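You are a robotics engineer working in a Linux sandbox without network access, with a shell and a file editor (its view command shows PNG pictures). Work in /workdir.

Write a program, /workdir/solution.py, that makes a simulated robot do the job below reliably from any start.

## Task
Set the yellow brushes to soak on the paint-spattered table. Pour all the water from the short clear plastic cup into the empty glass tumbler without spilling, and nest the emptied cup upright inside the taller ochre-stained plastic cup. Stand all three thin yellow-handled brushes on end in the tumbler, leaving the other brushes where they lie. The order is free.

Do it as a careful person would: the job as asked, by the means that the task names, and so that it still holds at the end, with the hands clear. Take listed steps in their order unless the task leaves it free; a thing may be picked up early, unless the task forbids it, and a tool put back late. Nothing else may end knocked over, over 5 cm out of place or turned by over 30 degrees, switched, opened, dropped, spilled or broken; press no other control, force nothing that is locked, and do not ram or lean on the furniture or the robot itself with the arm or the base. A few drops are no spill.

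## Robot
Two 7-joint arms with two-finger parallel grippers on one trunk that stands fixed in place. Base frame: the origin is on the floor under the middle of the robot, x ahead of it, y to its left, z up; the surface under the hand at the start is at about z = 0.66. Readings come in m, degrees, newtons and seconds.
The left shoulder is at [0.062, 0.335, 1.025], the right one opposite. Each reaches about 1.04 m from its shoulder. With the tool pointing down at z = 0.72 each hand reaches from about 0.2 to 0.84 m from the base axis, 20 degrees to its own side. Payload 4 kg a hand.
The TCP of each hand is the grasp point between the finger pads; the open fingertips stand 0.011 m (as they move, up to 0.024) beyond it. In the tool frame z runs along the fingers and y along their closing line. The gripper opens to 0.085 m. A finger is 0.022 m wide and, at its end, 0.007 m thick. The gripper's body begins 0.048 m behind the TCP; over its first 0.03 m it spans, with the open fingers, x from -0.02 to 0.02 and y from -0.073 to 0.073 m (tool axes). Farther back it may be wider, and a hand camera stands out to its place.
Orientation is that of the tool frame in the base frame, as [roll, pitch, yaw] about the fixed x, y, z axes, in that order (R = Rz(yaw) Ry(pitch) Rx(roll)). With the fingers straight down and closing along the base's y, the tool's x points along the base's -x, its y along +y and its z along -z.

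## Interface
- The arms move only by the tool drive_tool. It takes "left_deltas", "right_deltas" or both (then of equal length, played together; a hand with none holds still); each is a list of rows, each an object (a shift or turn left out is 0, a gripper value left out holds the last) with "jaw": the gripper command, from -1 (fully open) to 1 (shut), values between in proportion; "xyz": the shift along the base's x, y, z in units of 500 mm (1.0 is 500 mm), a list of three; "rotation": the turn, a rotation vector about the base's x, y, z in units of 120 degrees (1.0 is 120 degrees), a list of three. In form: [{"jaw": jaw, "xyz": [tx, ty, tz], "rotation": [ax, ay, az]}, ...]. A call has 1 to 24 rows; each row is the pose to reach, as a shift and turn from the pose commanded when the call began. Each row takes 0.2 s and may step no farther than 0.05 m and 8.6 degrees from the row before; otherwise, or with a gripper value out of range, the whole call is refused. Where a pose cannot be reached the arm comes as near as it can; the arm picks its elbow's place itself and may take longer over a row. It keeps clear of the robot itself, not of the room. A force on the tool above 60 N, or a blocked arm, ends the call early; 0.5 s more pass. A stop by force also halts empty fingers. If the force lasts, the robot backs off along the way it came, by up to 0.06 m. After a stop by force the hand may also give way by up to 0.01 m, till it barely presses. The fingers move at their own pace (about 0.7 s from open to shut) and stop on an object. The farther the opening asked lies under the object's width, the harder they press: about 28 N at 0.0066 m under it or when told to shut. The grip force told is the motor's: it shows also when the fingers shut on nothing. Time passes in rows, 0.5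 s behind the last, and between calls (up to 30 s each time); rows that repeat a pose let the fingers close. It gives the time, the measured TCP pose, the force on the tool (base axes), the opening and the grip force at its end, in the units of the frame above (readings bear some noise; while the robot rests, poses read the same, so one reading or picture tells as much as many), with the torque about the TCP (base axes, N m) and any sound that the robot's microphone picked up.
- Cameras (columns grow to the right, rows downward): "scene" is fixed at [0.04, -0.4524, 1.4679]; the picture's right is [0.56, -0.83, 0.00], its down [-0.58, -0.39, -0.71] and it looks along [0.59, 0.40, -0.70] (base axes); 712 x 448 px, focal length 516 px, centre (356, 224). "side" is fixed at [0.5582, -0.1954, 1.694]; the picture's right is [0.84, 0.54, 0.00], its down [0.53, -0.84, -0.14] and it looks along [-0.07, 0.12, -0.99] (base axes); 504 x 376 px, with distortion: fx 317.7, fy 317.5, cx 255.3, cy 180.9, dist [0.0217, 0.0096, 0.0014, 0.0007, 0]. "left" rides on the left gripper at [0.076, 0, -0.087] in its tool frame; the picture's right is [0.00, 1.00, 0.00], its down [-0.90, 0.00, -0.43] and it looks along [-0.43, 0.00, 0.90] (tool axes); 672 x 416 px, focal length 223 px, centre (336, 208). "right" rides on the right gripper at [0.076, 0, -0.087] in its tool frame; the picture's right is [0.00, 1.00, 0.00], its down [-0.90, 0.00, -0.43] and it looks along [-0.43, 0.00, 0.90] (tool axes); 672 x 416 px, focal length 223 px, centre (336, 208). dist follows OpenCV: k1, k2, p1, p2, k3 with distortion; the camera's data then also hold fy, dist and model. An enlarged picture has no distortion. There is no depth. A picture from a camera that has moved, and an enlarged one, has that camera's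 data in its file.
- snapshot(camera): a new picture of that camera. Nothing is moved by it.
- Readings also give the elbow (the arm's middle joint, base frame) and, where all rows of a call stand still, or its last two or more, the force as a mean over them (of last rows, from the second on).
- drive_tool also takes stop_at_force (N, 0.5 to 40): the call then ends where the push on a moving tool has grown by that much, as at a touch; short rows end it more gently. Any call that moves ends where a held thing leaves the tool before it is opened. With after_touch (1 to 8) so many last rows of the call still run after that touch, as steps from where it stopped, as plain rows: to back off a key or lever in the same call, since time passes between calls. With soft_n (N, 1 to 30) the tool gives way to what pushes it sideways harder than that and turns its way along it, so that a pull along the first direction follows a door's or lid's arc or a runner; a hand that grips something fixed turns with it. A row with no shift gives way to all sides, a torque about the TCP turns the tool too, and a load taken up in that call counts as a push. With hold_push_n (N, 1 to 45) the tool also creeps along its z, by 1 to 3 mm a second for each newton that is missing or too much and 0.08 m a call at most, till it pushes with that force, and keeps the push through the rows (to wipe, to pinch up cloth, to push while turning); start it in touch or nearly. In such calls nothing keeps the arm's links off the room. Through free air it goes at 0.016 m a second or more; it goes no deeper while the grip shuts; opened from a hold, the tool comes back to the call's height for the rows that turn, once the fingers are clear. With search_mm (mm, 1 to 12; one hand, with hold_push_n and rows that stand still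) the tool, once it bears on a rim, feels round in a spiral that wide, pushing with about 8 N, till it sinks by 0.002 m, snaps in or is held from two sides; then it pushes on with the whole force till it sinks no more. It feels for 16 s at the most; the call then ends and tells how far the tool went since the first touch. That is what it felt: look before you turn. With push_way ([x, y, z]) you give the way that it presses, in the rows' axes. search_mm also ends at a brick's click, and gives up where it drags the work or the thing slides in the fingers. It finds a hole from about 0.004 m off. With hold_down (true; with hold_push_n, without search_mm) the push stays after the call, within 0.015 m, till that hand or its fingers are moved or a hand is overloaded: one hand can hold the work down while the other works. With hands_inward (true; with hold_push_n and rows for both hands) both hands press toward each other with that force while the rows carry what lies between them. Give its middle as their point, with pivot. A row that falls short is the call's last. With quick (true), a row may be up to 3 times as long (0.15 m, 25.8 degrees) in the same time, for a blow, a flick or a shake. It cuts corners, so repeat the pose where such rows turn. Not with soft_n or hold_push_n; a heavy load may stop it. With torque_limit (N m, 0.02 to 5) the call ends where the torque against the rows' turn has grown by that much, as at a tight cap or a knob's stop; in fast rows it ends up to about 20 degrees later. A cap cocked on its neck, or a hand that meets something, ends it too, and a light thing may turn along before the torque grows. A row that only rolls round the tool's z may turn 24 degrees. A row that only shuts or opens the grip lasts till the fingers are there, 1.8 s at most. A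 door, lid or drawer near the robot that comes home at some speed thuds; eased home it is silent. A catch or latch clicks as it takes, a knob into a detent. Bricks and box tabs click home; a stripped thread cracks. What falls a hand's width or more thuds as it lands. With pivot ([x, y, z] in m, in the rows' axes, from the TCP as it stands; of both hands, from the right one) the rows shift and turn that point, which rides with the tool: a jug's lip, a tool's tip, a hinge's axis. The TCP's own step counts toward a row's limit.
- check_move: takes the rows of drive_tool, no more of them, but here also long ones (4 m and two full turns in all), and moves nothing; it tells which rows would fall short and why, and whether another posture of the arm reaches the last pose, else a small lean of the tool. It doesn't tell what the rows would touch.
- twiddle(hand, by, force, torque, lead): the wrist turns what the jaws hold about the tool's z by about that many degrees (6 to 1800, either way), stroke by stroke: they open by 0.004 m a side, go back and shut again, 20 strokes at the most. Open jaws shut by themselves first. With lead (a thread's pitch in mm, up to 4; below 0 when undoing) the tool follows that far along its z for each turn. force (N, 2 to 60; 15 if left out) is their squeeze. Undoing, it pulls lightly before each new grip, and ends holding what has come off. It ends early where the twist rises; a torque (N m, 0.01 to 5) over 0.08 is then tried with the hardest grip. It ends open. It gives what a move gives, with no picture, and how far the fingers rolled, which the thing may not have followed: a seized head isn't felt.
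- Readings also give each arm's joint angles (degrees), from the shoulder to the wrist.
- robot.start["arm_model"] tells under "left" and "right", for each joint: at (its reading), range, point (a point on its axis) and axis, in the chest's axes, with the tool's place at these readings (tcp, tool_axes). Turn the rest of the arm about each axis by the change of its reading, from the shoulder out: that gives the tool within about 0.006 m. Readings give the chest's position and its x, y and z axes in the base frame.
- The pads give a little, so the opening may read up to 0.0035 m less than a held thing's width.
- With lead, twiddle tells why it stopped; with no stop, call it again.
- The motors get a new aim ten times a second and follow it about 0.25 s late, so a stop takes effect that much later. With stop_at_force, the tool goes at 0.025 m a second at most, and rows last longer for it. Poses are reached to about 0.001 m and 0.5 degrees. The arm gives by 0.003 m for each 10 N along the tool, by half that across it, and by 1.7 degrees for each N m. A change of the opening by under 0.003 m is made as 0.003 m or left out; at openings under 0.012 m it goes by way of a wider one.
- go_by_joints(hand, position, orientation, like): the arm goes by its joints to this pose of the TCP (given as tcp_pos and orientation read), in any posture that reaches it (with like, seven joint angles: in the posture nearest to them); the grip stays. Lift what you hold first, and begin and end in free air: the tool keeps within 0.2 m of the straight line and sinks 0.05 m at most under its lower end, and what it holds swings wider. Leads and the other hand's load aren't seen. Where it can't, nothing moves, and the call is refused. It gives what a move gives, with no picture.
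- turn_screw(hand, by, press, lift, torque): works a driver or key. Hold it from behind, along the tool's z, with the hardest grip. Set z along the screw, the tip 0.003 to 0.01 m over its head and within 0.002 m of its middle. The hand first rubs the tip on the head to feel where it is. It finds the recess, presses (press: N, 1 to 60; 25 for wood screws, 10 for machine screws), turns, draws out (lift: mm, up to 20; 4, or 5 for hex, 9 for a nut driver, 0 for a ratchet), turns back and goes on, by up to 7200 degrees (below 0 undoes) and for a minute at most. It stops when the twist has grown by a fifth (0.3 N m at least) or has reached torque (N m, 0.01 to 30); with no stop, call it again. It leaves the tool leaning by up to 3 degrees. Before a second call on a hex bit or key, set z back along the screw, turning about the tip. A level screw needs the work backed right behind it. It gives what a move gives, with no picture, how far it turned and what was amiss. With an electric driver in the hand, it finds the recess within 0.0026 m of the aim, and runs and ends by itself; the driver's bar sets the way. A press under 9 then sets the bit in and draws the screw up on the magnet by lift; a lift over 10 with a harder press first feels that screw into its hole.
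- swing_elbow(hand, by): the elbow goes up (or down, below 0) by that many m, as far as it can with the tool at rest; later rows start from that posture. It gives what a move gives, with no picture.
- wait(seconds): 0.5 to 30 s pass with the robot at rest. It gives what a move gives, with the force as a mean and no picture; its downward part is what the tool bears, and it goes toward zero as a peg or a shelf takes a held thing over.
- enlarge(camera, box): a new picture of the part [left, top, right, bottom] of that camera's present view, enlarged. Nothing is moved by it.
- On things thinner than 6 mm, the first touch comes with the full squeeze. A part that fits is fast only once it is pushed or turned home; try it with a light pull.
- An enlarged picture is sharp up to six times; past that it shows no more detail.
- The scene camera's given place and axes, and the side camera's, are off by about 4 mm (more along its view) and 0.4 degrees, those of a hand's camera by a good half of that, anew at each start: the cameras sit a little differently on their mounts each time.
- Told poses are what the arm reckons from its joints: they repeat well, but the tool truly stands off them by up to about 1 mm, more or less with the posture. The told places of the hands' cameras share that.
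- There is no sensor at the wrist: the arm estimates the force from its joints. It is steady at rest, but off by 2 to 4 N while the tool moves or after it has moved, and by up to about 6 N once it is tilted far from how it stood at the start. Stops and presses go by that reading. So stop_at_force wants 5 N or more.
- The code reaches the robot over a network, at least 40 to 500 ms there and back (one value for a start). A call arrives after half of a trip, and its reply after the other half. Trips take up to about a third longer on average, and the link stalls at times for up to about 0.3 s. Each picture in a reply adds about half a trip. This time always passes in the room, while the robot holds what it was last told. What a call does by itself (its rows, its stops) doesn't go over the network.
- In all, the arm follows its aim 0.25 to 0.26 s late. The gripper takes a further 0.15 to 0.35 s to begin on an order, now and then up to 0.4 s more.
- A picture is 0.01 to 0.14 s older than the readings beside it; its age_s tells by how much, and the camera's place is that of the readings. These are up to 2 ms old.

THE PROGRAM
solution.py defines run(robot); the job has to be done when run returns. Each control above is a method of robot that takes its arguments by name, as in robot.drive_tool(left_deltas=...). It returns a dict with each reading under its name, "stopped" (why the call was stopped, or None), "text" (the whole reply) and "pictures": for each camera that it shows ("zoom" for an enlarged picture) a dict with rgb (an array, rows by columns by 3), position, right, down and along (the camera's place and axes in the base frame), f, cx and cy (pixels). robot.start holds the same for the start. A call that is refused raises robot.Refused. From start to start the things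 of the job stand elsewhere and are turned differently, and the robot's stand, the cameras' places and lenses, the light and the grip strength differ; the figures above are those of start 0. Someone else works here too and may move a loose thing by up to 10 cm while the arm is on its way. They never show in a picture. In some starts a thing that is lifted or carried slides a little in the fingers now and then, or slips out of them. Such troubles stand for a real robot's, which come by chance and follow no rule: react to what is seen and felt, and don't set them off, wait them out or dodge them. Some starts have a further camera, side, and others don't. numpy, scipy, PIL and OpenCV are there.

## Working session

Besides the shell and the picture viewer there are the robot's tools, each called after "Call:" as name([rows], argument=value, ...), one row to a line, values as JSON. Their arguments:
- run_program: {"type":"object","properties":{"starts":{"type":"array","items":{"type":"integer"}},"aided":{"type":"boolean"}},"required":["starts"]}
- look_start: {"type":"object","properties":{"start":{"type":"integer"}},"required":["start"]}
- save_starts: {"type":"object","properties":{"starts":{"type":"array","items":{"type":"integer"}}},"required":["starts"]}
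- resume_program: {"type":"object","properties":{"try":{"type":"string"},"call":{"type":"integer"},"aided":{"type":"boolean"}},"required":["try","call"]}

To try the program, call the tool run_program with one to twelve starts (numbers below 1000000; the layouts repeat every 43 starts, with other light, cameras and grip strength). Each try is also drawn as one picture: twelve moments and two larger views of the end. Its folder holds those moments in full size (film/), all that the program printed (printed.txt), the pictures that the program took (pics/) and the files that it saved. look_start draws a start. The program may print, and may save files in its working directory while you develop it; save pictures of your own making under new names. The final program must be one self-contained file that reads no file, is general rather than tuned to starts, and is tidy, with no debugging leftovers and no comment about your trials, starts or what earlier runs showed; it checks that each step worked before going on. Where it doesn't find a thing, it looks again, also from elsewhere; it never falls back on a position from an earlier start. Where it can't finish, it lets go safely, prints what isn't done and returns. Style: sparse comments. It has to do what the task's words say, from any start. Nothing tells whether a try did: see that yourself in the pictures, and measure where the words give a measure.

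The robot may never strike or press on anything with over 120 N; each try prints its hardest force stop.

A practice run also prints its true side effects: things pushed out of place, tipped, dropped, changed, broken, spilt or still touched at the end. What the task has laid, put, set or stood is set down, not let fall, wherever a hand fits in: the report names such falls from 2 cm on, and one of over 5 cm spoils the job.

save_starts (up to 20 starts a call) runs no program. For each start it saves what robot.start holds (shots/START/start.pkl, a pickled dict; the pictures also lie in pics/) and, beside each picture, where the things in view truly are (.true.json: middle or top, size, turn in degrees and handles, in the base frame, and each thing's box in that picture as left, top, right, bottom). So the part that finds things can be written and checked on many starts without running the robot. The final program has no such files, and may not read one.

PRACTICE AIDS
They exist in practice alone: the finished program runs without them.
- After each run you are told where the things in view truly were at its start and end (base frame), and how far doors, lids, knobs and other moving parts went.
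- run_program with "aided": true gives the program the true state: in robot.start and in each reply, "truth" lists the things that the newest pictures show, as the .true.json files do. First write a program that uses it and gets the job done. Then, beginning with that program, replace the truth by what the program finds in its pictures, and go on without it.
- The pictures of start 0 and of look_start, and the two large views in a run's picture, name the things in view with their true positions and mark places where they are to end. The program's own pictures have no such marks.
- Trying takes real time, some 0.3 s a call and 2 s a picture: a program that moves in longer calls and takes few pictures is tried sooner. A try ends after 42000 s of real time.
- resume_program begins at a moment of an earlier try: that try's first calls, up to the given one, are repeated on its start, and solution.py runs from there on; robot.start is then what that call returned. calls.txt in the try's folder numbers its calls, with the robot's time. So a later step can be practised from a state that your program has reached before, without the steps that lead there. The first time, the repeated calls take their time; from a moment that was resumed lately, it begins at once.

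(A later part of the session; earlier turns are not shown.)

View /workdir/v/m.png

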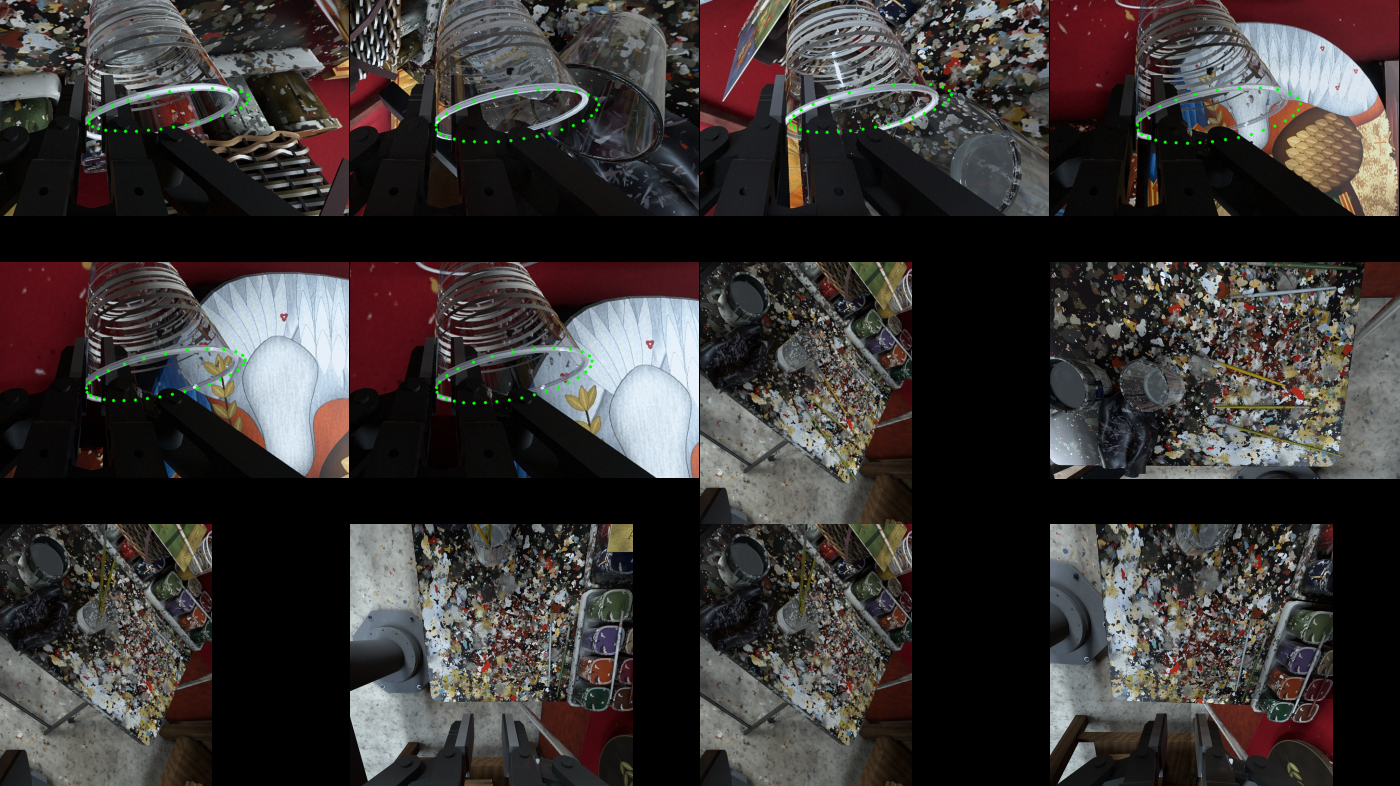

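```bash
cd /workdir && ls && cat dev.sh && wc -l src/*.py && cat src/a_core.py
```

```text
__pycache__
dbg.py
dev.sh
ed.py
ev.py
geo.py
kin.py
lg.py
lg2.py
mk.sh
mock.py
mont.py
ov.py
pics
runs
shots
show.py
sm.py
solution.py
src
start0
study1.py
study2.py
study3.py
t1.py
t10.py
t11.py
t12.py
t13.py
t14.py
t15.py
t2.py
t3.py
t4.py
t5.py
t6.py
t7.py
t8.py
t9.py
tab.py
v
#!/bin/bash
cd /workdir; ./mk.sh a_core.py d_view.py e_find.py f_brush.py b_hand.py c_plan.py g_job.py "$@"
  234 src/a_core.py
  180 src/b_hand.py
   70 src/c_plan.py
  157 src/d_view.py
   35 src/devlib.py
   74 src/e_find.py
   93 src/f_brush.py
  420 src/g_job.py
   63 src/x1.py
  181 src/x2.py
   62 src/z_dev.py
 1569 total
"""Pour the cup into the tumbler, nest the cup, and stand the yellow brushes in the water."""
import itertools

import cv2
import numpy as np
from scipy import ndimage, optimize
from scipy.spatial.transform import Rotation

UP = np.array([0.0, 0.0, 1.0])
TABLE_Z = 0.66
# Vessels: foot radius, rim radius, height.
CUP = (0.025, 0.037, 0.078)
GLASS = (0.031, 0.035, 0.100)
OCHRE = (0.029, 0.042, 0.113)
OCHRE_RIM_Z = 0.852
OPEN = 0.085


class Failed(Exception):
    pass


# ---------------------------------------------------------------- poses

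def unit(v):
    return v / (np.linalg.norm(v, axis=-1, keepdims=True) + 1e-12)


def heading(angle):
    return np.array([np.cos(angle), np.sin(angle), 0.0])


def turn(axis, angle):
    """Rotation matrices about a unit axis, for one angle or an array of them."""
    k = np.cross(np.eye(3), axis)
    angle = np.asarray(angle, float)[..., None, None]
    return np.eye(3) + np.sin(angle) * k + (1 - np.cos(angle)) * (k @ k)


def pose(point, axes):
    point, axes = np.asarray(point, float), np.asarray(axes, float)
    out = np.zeros(np.broadcast_shapes(point.shape[:-1], axes.shape[:-2]) + (4, 4))
    out[..., :3, :3], out[..., :3, 3], out[..., 3, 3] = axes, point, 1
    return out


def aim(azimuth, pitch):
    """Tool axes that point along the azimuth, pitched down, with the camera uppermost."""
    return turn(UP, azimuth) @ turn([0, 1, 0], pitch) @ np.array([[0, 0, 1], [0, -1, 0], [1, 0, 0]])


def shifted(frame, by):
    out = frame.copy()
    out[..., :3, 3] += by
    return out


def carry(frame, points):
    """Points (n, 3) given in one or many frames, in those frames' parent."""
    return points @ np.swapaxes(frame[..., :3, :3], -1, -2) + frame[..., None, :3, 3]


def rotvec(matrix):
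    return Rotation.from_matrix(matrix.reshape(-1, 3, 3)).as_rotvec().reshape(matrix.shape[:-1])


def gap(a, b):
    """Shift and rotation vector that lead from pose a to pose b."""
    return b[..., :3, 3] - a[..., :3, 3], rotvec(b[..., :3, :3] @ np.swapaxes(a[..., :3, :3], -1, -2))


def line(a, b, steps):
    """Poses on the straight way from a (left out) to b."""
    shift, spin = gap(a, b)
    t = np.arange(1, steps + 1)[:, None] / steps
    return pose(a[:3, 3] + t * shift, Rotation.from_rotvec(t * spin).as_matrix() @ a[:3, :3])


def through(poses, steps):
    return np.concatenate([poses[0][None]] + [line(a, b, steps) for a, b in zip(poses, poses[1:])])


# ---------------------------------------------------------------- shapes

def tip_depth(opening):
    """How far the fingertips stand beyond the TCP."""
    return 0.93 * np.sqrt(0.0572 ** 2 - (opening / 2 - 0.005) ** 2) - 0.029


def hand_balls(opening):
    """Balls (x, y, z, radius) that cover the hand and wrist, in the tool frame."""
    h, tip = opening / 2, tip_depth(opening)
    low, high = np.array([0, h + 0.018, tip - 0.052, 0.019]), np.array([0, 0.052 + 0.05 * h, -0.07 - 0.4 * h, 0.02])
    side = [(s * x, h + y, tip - z, r) for s in (-1, 1) for x, y, z, r in
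            ((0.0075, 0.0035, 0.0035, 0.005), (0.007, 0.005, 0.015, 0.006), (0.005, 0.007, 0.029, 0.008))]
    side += [low, (low + high) / 2, high, (0, 0.018, -0.078, 0.028), (-0.042, 0.008, -0.1, 0.021),
             (-0.042, 0.008, -0.116, 0.021), (0.06, 0.025, -0.162, 0.034)]
    middle = [(0.079, 0, -0.103, 0.026), (0, 0, -0.108, 0.044), (0, 0, -0.14, 0.052), (0, 0, -0.18, 0.058),
              (0, 0, -0.22, 0.06), (0, 0, -0.26, 0.064), (0, 0, -0.31, 0.082)]
    return np.vstack([side, np.array(side) * [1, -1, 1, 1], middle])


def vessel_balls(size):
    """Small balls over a vessel's wall; its frame lies at the middle of its foot."""
    foot, rim, height = size
    return np.array([(*((foot + t * (rim - foot) - 0.002) * heading(a)[:2]), 0.002 + t * (height - 0.004), 0.002)
                     for t in (0, 0.33, 0.67, 1) for a in np.arange(12) * np.pi / 6])


def rod_balls(a, b, radius, count):
    return np.c_[np.linspace(a, b, count), np.full(count, radius)]


def moved(frame, balls):
    return np.c_[carry(frame, balls[:, :3]), balls[:, 3]]


def box(frame, *bounds):
    bounds = np.reshape(bounds, (3, 2))
    middle, half = bounds.mean(1), np.diff(bounds)[:, 0] / 2

    def distance(p):
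        d = np.abs((p - frame[:3, 3]) @ frame[:3, :3] - middle) - half
        return np.linalg.norm(np.maximum(d, 0), axis=-1) + np.minimum(d.max(-1), 0)
    return distance


def rod(a, b, radius):
    def distance(p):
        t = np.clip((p - a) @ (b - a) / ((b - a) @ (b - a)), 0, 1)
        return np.linalg.norm(p - a - t[..., None] * (b - a), axis=-1) - radius
    return distance


def vessel(foot_point, size):
    foot, rim, height = size

    def distance(p):
        p = p - foot_point
        out = np.hypot(p[..., 0], p[..., 1]) - foot - (rim - foot) * np.clip(p[..., 2] / height, 0, 1)
        above = p[..., 2] - height
        return np.hypot(np.maximum(out, 0), np.maximum(above, 0)) + np.minimum(np.maximum(out, above), 0)
    return distance


def furniture(table):
    """Keep-out zones round the table. Its frame lies at the free corner: x runs along the
    front edge toward the easel, and y points away from the wall."""
    def at(*p):
        return carry(table, np.array([p]))[0]
    return [
        box(table, 0, 0.6, -0.48, 0, 0, TABLE_Z - 0.008),
        box(table, -0.005, 0.51, -0.48, -0.342, 0, 0.695),  # trays
        box(table, 0, 0.51, -0.48, -0.352, 0, 0.746),  # paint pots
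        box(table, 0.286, 0.446, -0.44, -0.315, 0.739, 0.845),  # basket
        box(table, 0.256, 0.49, -0.455, -0.292, 0.842, 0.848),  # card
        rod(at(0.217, -0.34, 0.849), at(0.44, -0.39, 0.849), 0.005),  # brush on the card
        box(table, 0.365, 0.49, -0.145, 0.02, 0, 0.708),  # rag
        vessel(at(0.479, -0.145, TABLE_Z), (0.058, 0.058, 0.075)),  # mug
        box(table, -2, 2, -1, -0.479, 0, 3),  # wall
        box(table, -0.32, 0.19, -1, -0.44, 0.965, 3),  # panels
        box(table, 0.19, 1, -1, -0.433, 0.96, 3),
        box(table, 0.25, 1, -1, -0.433, 0.875, 3),
        rod(at(-0.045, -0.235, 0.5), at(-0.094, -0.404, 1.19), 0.025),  # maulstick
        box(table, 0.53, 1, -1, 2, 0, 0.77),  # easel
        box(table, 0.55, 1, -0.125, 2, 0, 1.0),
        box(table, 0.59, 1, -0.125, 2, 0, 1.8),
        box(table, -2, -0.46, -1, 0.7, 0, 0.9),  # workbench
        box(table, -2, -0.55, -1, 0.1, 0, 1.6),
    ]


def clearance(centres, radii, obstacles):
    """Least distance between balls and obstacles, over the last axis of the balls."""
    return np.min([(distance(centres) - radii).min(-1) for distance in obstacles], axis=0)


def swept(poses, balls, obstacles):
    return clearance(carry(poses, balls[:, :3]), balls[:, 3], obstacles)


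class Arm:
    """Kinematics for batches of postures."""

    def __init__(self, start, hand):
        model = start["arm_model"][hand]
        chest, origin = np.array(start["chest axes"]).T, np.array(start["chest position"])
        self.zero = np.radians(model["at"])
        self.limits = np.radians(model["range"]).T
        self.points = np.array(model["point"]) @ chest.T + origin
        self.axes = unit(np.array(model["axis"]) @ chest.T)
        tool_axes = Rotation.from_matrix(chest @ np.array(model["tool_axes"]).T).as_matrix()
        self.tool = pose(chest @ model["tcp"] + origin, tool_axes)

    def forward(self, q):
        """Tool pose, joint points and joint axes."""
        frame, points, axes = pose(np.zeros(q.shape[:-1] + (3,)), np.eye(3)), [], []
        for i, (point, axis) in enumerate(zip(self.points, self.axes)):
            points.append(frame[..., :3, :3] @ point + frame[..., :3, 3])
            axes.append(frame[..., :3, :3] @ axis)
            spin = turn(axis, q[..., i] - self.zero[i])
            frame = frame @ pose(point - spin @ point, spin)
        return frame @ self.tool, np.stack(points, -2), np.stack(axes, -2)

    def solve(self, q, goal, rounds):
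        """Least-squares steps toward the goal, as the arm itself takes them."""
        for _ in range(rounds):
            tool, points, axes = self.forward(q)
            jacobian = np.concatenate([np.cross(axes, tool[..., None, :3, 3] - points), axes], -1)
            error = np.concatenate(gap(tool, goal), -1)[..., None]
            square = np.swapaxes(jacobian, -1, -2) @ jacobian + 1e-4 * np.eye(6)
            step = (jacobian @ np.linalg.solve(square, error))[..., 0]
            q = q + step / np.maximum(1, np.abs(step).max(-1, keepdims=True) / 0.5)
        return q

    def follow(self, q, paths):
        """Postures (n, steps, 7) along the paths, and whether each path is reached throughout."""
        postures = []
        for k in range(paths.shape[1]):
            q = self.solve(q, paths[:, k], 3)
            postures.append(q)
        postures = np.stack(postures, 1)
        shift, spin = gap(self.forward(postures)[0], paths)
        return postures, (np.abs(shift).max((1, 2)) < 0.001) & (np.abs(spin).max((1, 2)) < 0.01)

    def slack(self, q):
        return np.minimum(q - self.limits[0], self.limits[1] - q).min(-1)

    def links(self, q):
        """Ball centres along the upper arm and the forearm."""
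        points = self.forward(q)[1]
        shoulder, elbow, wrist = (points[..., i, None, :] for i in (1, 3, 5))
        return np.concatenate([shoulder + np.linspace(0.4, 1, 5)[:, None] * (elbow - shoulder),
                               elbow + np.linspace(0.2, 0.8, 4)[:, None] * (wrist - elbow)], -2)
```

```bash
cd /workdir && cat src/d_view.py src/e_find.py
```

```text
# ---------------------------------------------------------------- pictures

class View:
    """A picture and its camera. White is the mean colour of the table top, as that camera sees it."""

    def __init__(self, picture, mount=np.eye(4), white=None):
        self.rgb, self.white = np.asarray(picture["rgb"], np.float32), white
        self.grey = np.log(self.rgb.mean(2) + 12)
        axes = np.array([picture[name] for name in ("right", "down", "along")]).T
        self.frame = pose(picture["position"], axes) @ mount
        self.focal, self.centre = picture["f"], np.array([picture["cx"], picture["cy"]])

    def local(self, points):
        return (points - self.frame[:3, 3]) @ self.frame[:3, :3]

    def pixels(self, points):
        local = self.local(points)
        return self.centre + self.focal * local[..., :2] / np.maximum(local[..., 2:], 1e-3)

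    def sees(self, points):
        pixels = self.pixels(points)
        return ((pixels > 0) & (pixels < self.grey.shape[::-1])).all(-1)

    def sample(self, image, points):
        return lookup(image, self.pixels(points))

    def tracer(self, point, width=0.002):
        """Gives a function that rates curves near the point, from 1 on a thin bright line to -1 on a dark one."""
        sigma = max(0.8, 0.45 * width * self.scale(point))
        smooth = blur(self.grey, sigma)
        xx, xy, yy = (cv2.Sobel(smooth, -1, *order) * sigma ** 2 / 4 for order in ((2, 0), (1, 1), (0, 2)))
        ridges = np.dstack([xx - yy, 2 * xy, xx + yy]) / (np.sqrt(2 * xx ** 2 + 4 * xy ** 2 + 2 * yy ** 2) + 0.03)[..., None]
        ridges[[0, -1]] = ridges[:, [0, -1]] = 0

        def rate(curves):
            pixels = self.pixels(curves).astype(np.float32)
            x, y = np.moveaxis(unit(np.roll(pixels, 1, -2) - np.roll(pixels, -1, -2)), -1, 0)
            a, b, c = np.moveaxis(lookup(ridges, pixels), -1, 0)
            return (0.7 * (a * (x * x - y * y) + b * 2 * x * y) - 0.3 * c).mean(-1)
        return rate

    def scale(self, point):
        """Pixels to a metre at that point."""
        return self.focal / max(self.local(point)[2], 0.02)


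def lookup(image, pixels):
    """The image's values at these pixels. Past its border the border's values go on."""
    rows = (pixels - 0.5).astype(np.float32).reshape(-1, pixels.shape[-2], 2)
    values = [cv2.remap(image, part, None, cv2.INTER_LINEAR, borderMode=cv2.BORDER_REPLICATE)
              for part in np.array_split(rows, len(rows) // 30000 + 1)]
    return np.concatenate(values).reshape(pixels.shape[:-1] + image.shape[2:])


def blur(image, sigma):
    return cv2.GaussianBlur(image, (0, 0), max(sigma, 0.1))


def grid(frame, xs, ys, z):
    """Points (len(xs), len(ys), 3) of a level patch in that frame."""
    return carry(frame, np.stack(np.broadcast_arrays(xs[:, None], ys, z), -1))


def peak(values):
    return np.unravel_index(np.argmax(values), values.shape)


def level(point, angle):
    return pose([point[0], point[1], 0], turn(UP, angle))


def find_table(views):
    """Rough frame at the table's free corner. The top is spattered, and two views agree at its height."""
    cell = 0.004
    points = grid(np.eye(4), np.arange(0, 1.05, cell), np.arange(-0.7, 0.7, cell), TABLE_Z)
    seen = [ndimage.binary_erosion(view.sees(points), iterations=3) for view in views]
    flats = [view.sample(blur(view.grey, 0.6), points) for view in views]
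    a, b = [(blur(flat, 0.8) - blur(flat, 3)) * mask for flat, mask in zip(flats, seen)]
    b = max((np.roll(b, by, (0, 1)) for by in itertools.product(range(-2, 3), repeat=2)), key=lambda c: (a * c).sum())
    agree = blur(a * b, 2.5) / np.sqrt((blur(a * a, 2.5) + 3e-4) * (blur(b * b, 2.5) + 3e-4))
    top = (agree - 0.35) * seen[0] * seen[1]
    for flat, mask in zip(flats, seen):
        busy = np.minimum(*(blur(np.abs(np.gradient(flat, axis=axis)), 1.2) for axis in (0, 1)))
        top += (np.minimum(busy / 0.08, 1) - 0.5) * mask * np.where(seen[0] & seen[1], 0.5, 1.5)
    near = np.arange(-90, 91) * cell
    best = (-np.inf, None)
    for angle in np.radians(range(-45, 180, 2)):
        x, y = np.moveaxis(grid(level((0, 0), -angle), near, near, 0), -1, 0)[:2]
        inside, round_it = [(x > -m) & (x < 0.24) & (y < m) & (y > -0.3) for m in (0, 0.05)]
        fit = cv2.filter2D(top, -1, (2.0 * inside - round_it) / inside.sum(), borderType=cv2.BORDER_CONSTANT)
        fit[-unit(points[..., :2]) @ heading(angle + np.pi / 2)[:2] < 0.77] = -1
        best = max(best, (fit.max(), level(points[peak(fit)], angle)), key=lambda b: b[0])
    return best[1] if best[0] > 0.5 else None


def trim_table(views, table):
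    """Moves the frame onto the two straight edges at which the spatter ends."""
    across, along = np.arange(-0.045, 0.0455, 0.001), np.arange(0.015, 0.3, 0.001)
    step = np.r_[np.ones(12), np.zeros(3), -np.ones(12)] / 12
    fits = []
    for angle in np.radians(np.arange(-6, 6.1, 0.2)):
        frame = table @ level((0, 0), angle)
        ends = []
        for edge in (grid(frame, along, across, TABLE_Z), np.swapaxes(grid(frame, -across, -along, TABLE_Z), 0, 1)):
            score = 0
            for view in views:
                slopes = np.abs(np.gradient(blur(view.sample(view.grey, edge), 0.7)))
                busy, straight = (np.minimum(slopes, 0.05) * view.sees(edge).all(1)[:, None]).mean(1)
                score = score + np.correlate(busy, step) + (straight - busy)[13:-13]
            ends.append(score)
        front, side = (across[13 + np.argmax(end)] for end in ends)
        fits.append((sum(end.max() for end in ends), frame @ level((-side, front), 0)))
    return max(fits, key=lambda fit: fit[0])[1]


def nudge(values):
    """Poses from rows of a shift and a rotation vector."""
    return pose(values[:, :3], Rotation.from_rotvec(values[:, 3:]).as_matrix())


def ground(frames, rays):
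    """Where rays, given in their cameras' frames, meet the table top."""
    rays = np.einsum("nij,nj->ni", frames[:, :3, :3], rays)
    return frames[:, :3, 3] + rays * (TABLE_Z - frames[:, 2, 3:]) / rays[:, 2:]


def calibrate(views, cameras, table):
    """Corrections for the mounts of two cameras that make all their views agree on the spatter."""
    half, play = 20, 15
    points = grid(table, np.arange(-0.015, 0.38, 0.001), np.arange(-0.35, 0.015, 0.001), TABLE_Z)
    flats = [view.sample(blur(view.grey, 0.5), points) for view in views]
    flats = [blur(flat, 1.2) - blur(flat, 6) for flat in flats]
    seen = [ndimage.minimum_filter(view.sees(points), 2 * half) for view in views]
    wide = half + play
    spots = list(itertools.product(*(range(wide, size - wide, 2 * half) for size in points.shape[:2])))
    which, rays = [], []
    for (a, b), (i, j) in itertools.product(itertools.combinations(range(len(views)), 2), spots):
        if seen[a][i, j] and seen[b][i, j]:
            fit = cv2.matchTemplate(flats[b][i - wide:i + wide + 1, j - wide:j + wide + 1],
                                    flats[a][i - half:i + half + 1, j - half:j + half + 1], cv2.TM_CCOEFF_NORMED)
            if fit.max() > 0.6:
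                which.append((a, b))
                twins = points[i, j], points[tuple(np.add(peak(fit), (i - play, j - play)))]
                rays.append([views[k].local(p) for p, k in zip(twins, (a, b))])
    if len(which) < 20:
        return None
    which, rays = np.array(which), np.array(rays)
    spread = np.tile(np.repeat([0.0025, 0.0045], 3), 2)

    def misfit(values):
        mounts = nudge((values * spread).reshape(2, 6))
        frames = np.array([view.frame @ mounts[camera] for view, camera in zip(views, cameras)])
        apart = (ground(frames[which[:, 0]], rays[:, 0]) - ground(frames[which[:, 1]], rays[:, 1]))[:, :2] / 0.0015
        return np.r_[0.4 * (apart / (1 + (apart ** 2).sum(1, keepdims=True)) ** 0.25).ravel(), values]
    return nudge((optimize.least_squares(misfit, np.zeros(12)).x * spread).reshape(2, 6))


# ---------------------------------------------------------------- vessels

def circle(radius, count=64):
    angles = np.arange(count) * 2 * np.pi / count
    return radius * np.c_[np.cos(angles), np.sin(angles), np.zeros(count)]


def rim_rater(view, near, size):
    """Gives a function that rates places for the foot of a plastic cup, by its white rim."""
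    rate = view.tracer(near + size[2] * UP)
    return lambda feet: rate(feet[:, None] + circle(size[1] - 0.001) + (size[2] - 0.0005) * UP)


def tumbler_rater(view, near, size):
    """The same for the tumbler: a dark rim, and a body that is hazier than the spatter round it."""
    foot, rim, height = size
    rate = view.tracer(near + height * UP)
    kernel = np.ones((round(0.002 * view.scale(near + height / 2 * UP)) | 1,) * 2, np.uint8)
    darkest = blur(cv2.erode(blur(view.grey, 0.7), kernel), 0.7)
    side, arc = np.linspace(0.05, 0.95, 16), np.linspace(-1.4, 1.4, 12)
    angles = np.r_[np.full(16, np.pi / 2), np.full(16, -np.pi / 2), arc, arc + np.pi]
    shares = np.r_[side, side, np.full(12, 0.02), np.ones(12)]

    def outline(frames, grown):
        radii = foot + shares * (rim - foot) + grown - 0.0015
        return view.sample(darkest, carry(frames, np.c_[radii * np.cos(angles), radii * np.sin(angles), shares * height]))

    def rate_feet(feet):
        x, y, _ = (view.frame[:3, 3] - feet).T
        frames = pose(feet, turn(UP, np.arctan2(y, x)))
        haze = [np.tanh((outline(frames, -by) - outline(frames, by)) / 0.3).mean(1) for by in (0.002, 0.004)]
        return np.mean(haze, 0) - rate(feet[:, None] + circle(rim - 0.0015, 48) + height * UP)
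    return rate_feet


def around(point, reach, step=0.002):
    steps = np.arange(-round(reach / step), round(reach / step) + 1) * step
    return point + grid(np.eye(4), steps, steps, 0).reshape(-1, 3)


def best_place(raters, places):
    """The place at or close to one of these with the best mean rating, and that rating."""
    def rate(feet):
        return np.mean([rater(feet) for rater in raters], axis=0)
    ratings = np.concatenate([rate(part) for part in np.array_split(places, len(places) // 4000 + 1)])
    places = np.concatenate([around(place, 0.0015, 0.0005) for place in places[np.argsort(ratings)[-30:]]])
    ratings = rate(places)
    return places[np.argmax(ratings)], ratings.max()


def search(score, spread):
    """The values with the best score, about as far from zero as spread, and that score."""
    random = np.random.default_rng(0)
    values = spread * random.normal(size=(20000, len(spread))) * random.uniform(0.1, 1.5, (20000, 1))
    for shrink in (0.25, 0.12, 0.06, 0.03, 0.015):
        best = values[np.argsort(score(values))[-40:]]
        values = np.vstack([best, np.repeat(best, 30, 0) + shrink * np.multiply(spread, random.normal(size=(1200, len(spread))))])
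    scores = score(values)
    return values[np.argmax(scores)], scores.max()


def fit_held_cup(view, tool, held):
    """The tool's pose in the frame of the pinched cup, and the rating of the cup's rim there.
    From the pinch as it was planned the cup can slide down and swivel."""
    out = unit(held[:3, 3] * [1, 1, 0])
    grip = pose((CUP[1] - 0.004) * out + (CUP[2] - 0.008) * UP, np.stack([np.cross(out, UP), out, UP], 1))
    frame = tool @ np.linalg.inv(held) @ shifted(grip, -0.004 * UP)
    rim = carry(np.linalg.inv(grip), circle(CUP[1] - 0.001) + (CUP[2] - 0.0005) * UP)
    rate = view.tracer(frame[:3, 3], 0.0025)
    spread = np.array([0.0012, 0.001, 0.007, 0.025, 0.12, 0.005])
    values, rating = search(lambda v: rate(carry(frame @ nudge(v), rim)) - 0.003 * ((v / spread) ** 2).sum(1), spread)
    return grip @ np.linalg.inv(frame @ nudge(values[None])[0]) @ tool, rating
```

```bash
cd /workdir && cat src/f_brush.py src/b_hand.py
```

```text
# ---------------------------------------------------------------- brushes

HEAD = 0.045  # ferrule and bristles


def yellowness(view, points):
    """From 0 to 1: how much the colour at these points is that of the handles."""
    r, g, b = np.moveaxis(np.log(view.sample(view.rgb, points) / view.white + 0.06), -1, 0)
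    return np.clip((g - b - 0.25) / 0.35, 0, 1) * np.clip((0.28 - np.abs(r - g - 0.05)) / 0.1, 0, 1) * view.sees(points)


def stripe(view, frames, along):
    """How much the x axes of these frames look like a handle, at the given distances along them."""
    across = np.array([-0.0045, -0.001, 0, 0.001, 0.0045])
    points = carry(frames, grid(np.eye(4), along, across, 0).reshape(-1, 3))
    yellow = yellowness(view, points).reshape(points.shape[:-2] + (len(along), 5))
    return yellow[..., 1:4].mean(-1) - 0.55 * yellow[..., [0, 4]].min(-1)


def trace_handle(view, frame, near, far):
    """Moves the frame's x axis onto the handle that lies close to it from near to far. Also rates it."""
    steps = np.array([(0, y, 0, 0, 0, a) for y in np.arange(-0.005, 0.0051, 0.0005) for a in np.radians(np.arange(-3, 3.1, 0.3))])
    middle = level(((near + far) / 2, 0), 0)
    frames = frame @ middle @ nudge(steps) @ np.linalg.inv(middle)
    ratings = stripe(view, frames, np.arange(near, far, 0.002)).mean(1)
    return frames[np.argmax(ratings)], ratings.max()


def handle_ends(view, frame, inside):
    """Where the handle that covers this distance along the frame's x axis begins and ends."""
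    steps = np.arange(0, 0.25, 0.001)
    gains = [np.cumsum(stripe(view, frame, inside + way * steps) - 0.42) for way in (-1, 1)]
    return inside - steps[np.argmax(gains[0])], inside + steps[np.argmax(gains[1])]


def ferrule(view, frame, along):
    """How plain and grey the frame's x axis looks there."""
    colour = np.log(view.sample(view.rgb, grid(frame, along, np.array([-0.001, 0, 0.001]), 0)) / view.white + 0.06)
    return -np.abs(colour[3:] - colour[:-3]).mean() - colour.std(-1).mean()


def find_brushes(view, table):
    """The yellow brushes that lie on the table, as (frame at the tip, length), the plainest first."""
    middle = table @ pose([0.23, -0.17, TABLE_Z + BRUSH_RADIUS], np.eye(3))
    steps = np.arange(-0.33, 0.33, 0.001)
    yellow = yellowness(view, grid(middle, steps, steps, 0)).astype(np.float32)
    yellow[np.abs(steps) > 0.27], yellow[:, np.abs(steps) > 0.195] = 0, 0
    spots = []
    for degrees in range(180):
        turned = cv2.warpAffine(yellow, cv2.getRotationMatrix2D((330, 330), -degrees, 1), yellow.shape)
        ridge = cv2.blur(turned, (3, 1)) - 0.55 * np.minimum(np.roll(turned, 5, 1), np.roll(turned, -5, 1))
        fit = cv2.blur(ridge, (1, 100))
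        for i, j in zip(*np.nonzero((fit > 0.4) & (fit == cv2.dilate(fit, np.ones((61, 9)))))):
            spots.append((fit[i, j], middle @ level((0, 0), np.radians(degrees)) @ level((steps[i], steps[j]), 0)))
    brushes = []
    for _, frame in sorted(spots, key=lambda spot: -spot[0]):
        if any(np.sum(rod(*brush_ends(*brush), 0.006)(grid(frame, np.linspace(-0.05, 0.05, 10), np.zeros(1), 0)) < 0) > 3 for brush in brushes):
            continue
        near, far = handle_ends(view, frame, 0)
        frame, rating = trace_handle(view, frame, min(near, -0.04), max(far, 0.04))
        near, far = handle_ends(view, frame, 0)
        head = np.arange(0.003, 0.028, 0.001)
        if ferrule(view, frame, far + head) > ferrule(view, frame, near - head):
            frame, near, far = frame @ level((0, 0), np.pi), -far, -near
        if rating > 0.5 and 0.09 < far - near < 0.26:
            brushes.append((frame @ level((near - HEAD, 0), 0), far - near + HEAD))
    return brushes


def brush_ends(frame, length):
    return frame[:3, 3], frame[:3, 3] + length * frame[:3, 0]


def count_standing(views, tumbler):
    """How many handles, in all the views, rise from the tumbler's floor and lean on its rim."""
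    tips = around(tumbler + GLASS_FLOOR * UP, 0.028, 0.007)
    tips = tips[np.linalg.norm(tips - tumbler, axis=1) < 0.031]
    rests = tumbler + GLASS[2] * UP + np.vstack([circle(radius, 120) for radius in (0.021, 0.025, 0.029)])
    handles = tips[:, None, None] + unit(rests - tips[:, None])[:, :, None] * np.linspace(0.11, 0.16, 16)[:, None]
    handles = handles.reshape(-1, 16, 3)
    ratings = np.min([yellowness(view, handles).mean(1) for view in views], axis=0)
    handles = handles[np.argsort(-ratings)[:np.sum(ratings > 0.55)]]
    counts = []
    for view in views:
        lines = view.pixels(handles) / view.scale(tumbler + 0.14 * UP)
        counts.append(0)
        while len(lines):
            x, y = unit(lines[0, -1] - lines[0, 0])
            lines = lines[np.abs((lines - lines[0, 0]) @ [y, -x]).mean(1) > 0.0045]
            counts[-1] += 1
    return max(counts)


# ---------------------------------------------------------------- moving

LINK_RADII = np.array([0.07, 0.07, 0.075, 0.08, 0.09, 0.075, 0.07, 0.07, 0.07])
SEED_RANGE = np.radians([[-50, 20, -60, 70, -110, -90, -170], [30, 55, 30, 120, 110, 90, 170]])
NO_BALLS = np.zeros((0, 4))


class Hand:
    """One arm: its readings, its plans and its moves."""

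    def __init__(self, robot, name):
        self.robot, self.name = robot, name
        self.arm = Arm(robot.start, name)
        self.random = np.random.default_rng(1)
        self.load = NO_BALLS
        self.read(robot.start)
        self.plain = View(robot.start["pictures"][name])
        self.lens = np.linalg.inv(self.pose) @ self.plain.frame
        self.mount, self.white = np.eye(4), np.ones(3)

    def read(self, reply):
        self.reply = reply
        self.q = np.radians(reply[self.name + "_joint angles"])
        axes = Rotation.from_euler("xyz", reply[self.name + "_orientation"], degrees=True).as_matrix()
        self.pose = pose(reply[self.name + "_tcp_pos"], axes)
        self.opening = reply[self.name + "_grip_width"]
        return reply["stopped"]

    def look(self, points, zoom=4):
        """A view of these points, put together from enlarged pictures."""
        full = np.array(self.plain.grey.shape[::-1])
        tile = full // zoom
        pixels = self.plain.pixels(carry(self.plain.frame @ np.linalg.inv(self.pose @ self.lens), points))
        low, high = np.clip([pixels.min(0), pixels.max(0)], 0, full)
        counts = np.clip(np.ceil((high - low) / tile), 1, zoom).astype(int)
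        corner = np.clip((low + high - counts * tile) / 2, 0, full - counts * tile).astype(int)
        rows = [[self.robot.enlarge(camera=self.name, box=(np.tile(corner + tile * (i, j), 2) + [0, 0, *tile]).tolist())
                 ["pictures"]["zoom"] for i in range(counts[0])] for j in range(counts[1])]
        rgb = np.vstack([np.hstack([picture["rgb"] for picture in row]) for row in rows])
        return View({**rows[0][0], "rgb": rgb}, self.mount, self.white)

    def body(self):
        """This arm as obstacles for the other one."""
        _, shoulder, _, elbow, _, wrist, _ = self.arm.forward(self.q)[1]
        flange, tcp = carry(self.pose, np.array([[0.02, 0, -0.15], [0, 0, -0.04]]))
        return [rod(shoulder, elbow, 0.08), rod(elbow, wrist, 0.08), rod(wrist, flange, 0.08), rod(flange, tcp, 0.1)]

    def room(self, q, balls, obstacles):
        """Clearance of the hand and the links in these postures."""
        return np.minimum(swept(self.arm.forward(q)[0], balls, obstacles),
                          clearance(self.arm.links(q), LINK_RADII, obstacles))

    def rate(self, q, paths, obstacles):
        """Follows each path from its posture. Gives the postures and a cost, infinite where it can't be done."""
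        postures, reached = self.arm.follow(q, paths)
        slack = self.arm.slack(postures).min(1)
        free = clearance(self.arm.links(postures), LINK_RADII, obstacles).min(1)
        travel = np.abs(np.diff(postures, axis=1)).sum(1).max(1)
        cost = 4 * np.maximum(0, 0.4 - slack) + 25 * np.maximum(0, 0.05 - free) + 0.1 * travel
        return postures, np.where(reached & (slack > 0.09) & (free > 0), cost, np.inf)

    def options(self, paths, costs, obstacles, seeds):
        """Ways to follow the tool paths, as (path number, postures), the cheapest first."""
        if not len(paths):
            return []
        paths, index = np.array(paths), np.repeat(np.arange(len(paths)), seeds)
        q = self.random.uniform(*SEED_RANGE, (len(index), 7))
        toward = paths[index, 0, :2, 3] - self.arm.points[0, :2]
        q[:, 0] += np.arctan2(toward[:, 1], toward[:, 0])
        q[::seeds] = self.q
        q = (self.arm.solve(q, paths[index, 0], 25) + np.pi) % (2 * np.pi) - np.pi
        points = self.arm.forward(q)[1]
        usable = (self.arm.slack(q) > 0.09) & (points[:, 3, 2] > points[:, 1, 2] + 0.1) & (q[:, 1] > 0)
        index, q = index[usable], q[usable]
        if not len(index):
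            return []
        postures, cost = self.rate(q, paths[index], obstacles)
        cost = cost + np.asarray(costs)[index] + np.abs(q - self.q) @ [0.2, 0.2, 0.2, 0.1, 0.2, 0.2, 0.03]
        return [(index[k], postures[k]) for k in np.argsort(cost) if np.isfinite(cost[k])]

    def route(self, goal, obstacles):
        """Postures to pass on the way to the goal posture, or None."""
        balls = np.vstack([hand_balls(self.opening), self.load])
        ends = self.room(np.array([self.q, goal]), balls, obstacles) - 0.002
        t = np.linspace(0, 1, 20)[:, None]
        for count, spread in ((1, 0), (150, 0.2), (300, 0.4), (500, 0.6)):
            via = self.q + self.random.uniform(0.2, 0.8, (count, 1)) * (goal - self.q)
            via = (via + spread * self.random.normal(size=(count, 7)))[:, None]
            q = np.concatenate([self.q + t * (via - self.q), via + t * (goal - via)], 1)
            tcp = self.arm.forward(q)[0][..., :3, 3]
            away = np.linalg.norm(tcp[:, :, None] - tcp[:, None, [0, -1]], axis=-1)
            need = np.minimum(0.03, (ends + 0.2 * away).min(-1))
            good = (self.room(q, balls, obstacles) > need).all(1) & (self.arm.slack(via[:, 0]) > 0.03)
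            if good.any():
                length = np.linalg.norm(np.diff(tcp, axis=1), axis=-1).sum(1)
                length += 0.1 * np.linalg.norm(np.diff(q, axis=1), axis=-1).sum(1)
                return [via[np.argmin(np.where(good, length, np.inf)), 0], goal] if spread else [goal]
        return None

    def travel(self, route):
        """Goes by the joints, in hops short enough to keep to the planned line. Tells whether it got there."""
        for goal in route:
            start = self.q
            hops = int(np.ceil((np.abs(goal - start) / [0.6, 0.6, 0.6, 0.6, 0.8, 0.8, 1.5]).max()))
            for k in range(1, hops + 1):
                q = start + (goal - start) * k / hops
                tool = self.arm.forward(q)[0]
                try:
                    stop = self.read(self.robot.go_by_joints(
                        hand=self.name, position=tool[:3, 3].tolist(), like=np.degrees(q).tolist(),
                        orientation=Rotation.from_matrix(tool[:3, :3]).as_euler("xyz", degrees=True).tolist()))
                except self.robot.Refused:
                    return False
                if stop:
                    raise Failed(stop)
        return True

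    def begin(self, paths, costs, obstacles, seeds=8):
        """Takes the hand to the start of the best of the paths and tells which it is."""
        for index, postures in self.options(paths, costs, obstacles, seeds)[:12]:
            route = self.route(postures[0], obstacles)
            if route is not None and self.travel(route):
                return index
        raise Failed("no way for the arm")

    def gaze(self, eyes, costs, target, obstacles):
        """Takes the camera to one of these places, with the target clear of the fingers in its picture."""
        sight = self.lens @ pose(np.zeros(3), turn([1, 0, 0], 0.36))
        rolls = turn(UP, np.radians(range(0, 360, 30)))
        poses = np.concatenate([pose(eye, aim(np.arctan2(y, x), -np.arcsin(z)) @ rolls) @ np.linalg.inv(sight)
                                for eye, (x, y, z) in zip(eyes, unit(target - eyes))])
        free = swept(poses, hand_balls(self.opening), obstacles) > 0.02
        self.begin(poses[free, None], np.repeat(costs, len(rolls))[free], obstacles)

    def send(self, poses, opening=None, **extra):
        shift, spin = gap(self.pose, poses)
        rows = [{"xyz": (s / 0.5).tolist(), "rotation": (np.degrees(w) / 120).tolist()} for s, w in zip(shift, spin)]
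        if opening is not None:
            for row in rows:
                row["jaw"] = float(np.clip(1 - 2 * opening / OPEN, -1, 1))
        return self.read(self.robot.drive_tool(**{self.name + "_deltas": rows}, **extra))

    def drive(self, path, step=0.03, spin=6.0, **extra):
        """Follows the poses with eased rows of at most step metres and spin degrees. Tells why it stopped, if it did."""
        path = np.concatenate([self.pose[None], np.reshape(path, (-1, 4, 4))])
        shifts, spins = gap(path[:-1], path[1:])
        lengths = np.maximum(np.linalg.norm(shifts, axis=1) / step, np.degrees(np.linalg.norm(spins, axis=1)) / spin)
        marks = np.r_[0, np.cumsum(lengths + 1e-9)]
        calls = int(np.ceil(marks[-1] / 21))
        for part in range(calls):
            count = int(np.ceil(marks[-1] / calls)) + 2
            pace = np.minimum(3, np.minimum(np.arange(1, count + 1), np.arange(count, 0, -1)))
            along = (part + np.cumsum(pace) / pace.sum()) * marks[-1] / calls
            k = np.clip(np.searchsorted(marks, along) - 1, 0, len(lengths) - 1)
            t = ((along - marks[k]) / np.diff(marks)[k])[:, None]
            rows = pose(path[k, :3, 3] + t * shifts[k], Rotation.from_rotvec(t * spins[k]).as_matrix() @ path[k, :3, :3])
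            stop = self.send(rows, **extra)
            if stop:
                return stop
        return None

    def move(self, path, **settings):
        stop = self.drive(path, **settings)
        if stop:
            raise Failed(stop)

    def grip(self, opening):
        self.send(np.array([self.pose] * 3), opening)

    def shut(self):
        self.send(self.pose[None], 0.0)


def trunk(start):
    base = np.eye(4)
    shoulders = [Arm(start, name).points[1] for name in ("left", "right")]
    return ([box(base, -0.12, 0.16, -0.48, 0.48, 0, 0.75), rod(np.array([-0.045, 0, 0.7]), np.array([-0.045, 0, 1.7]), 0.05)]
            + [rod(s * [1, 1, 0], s, 0.06) for s in shoulders])
```

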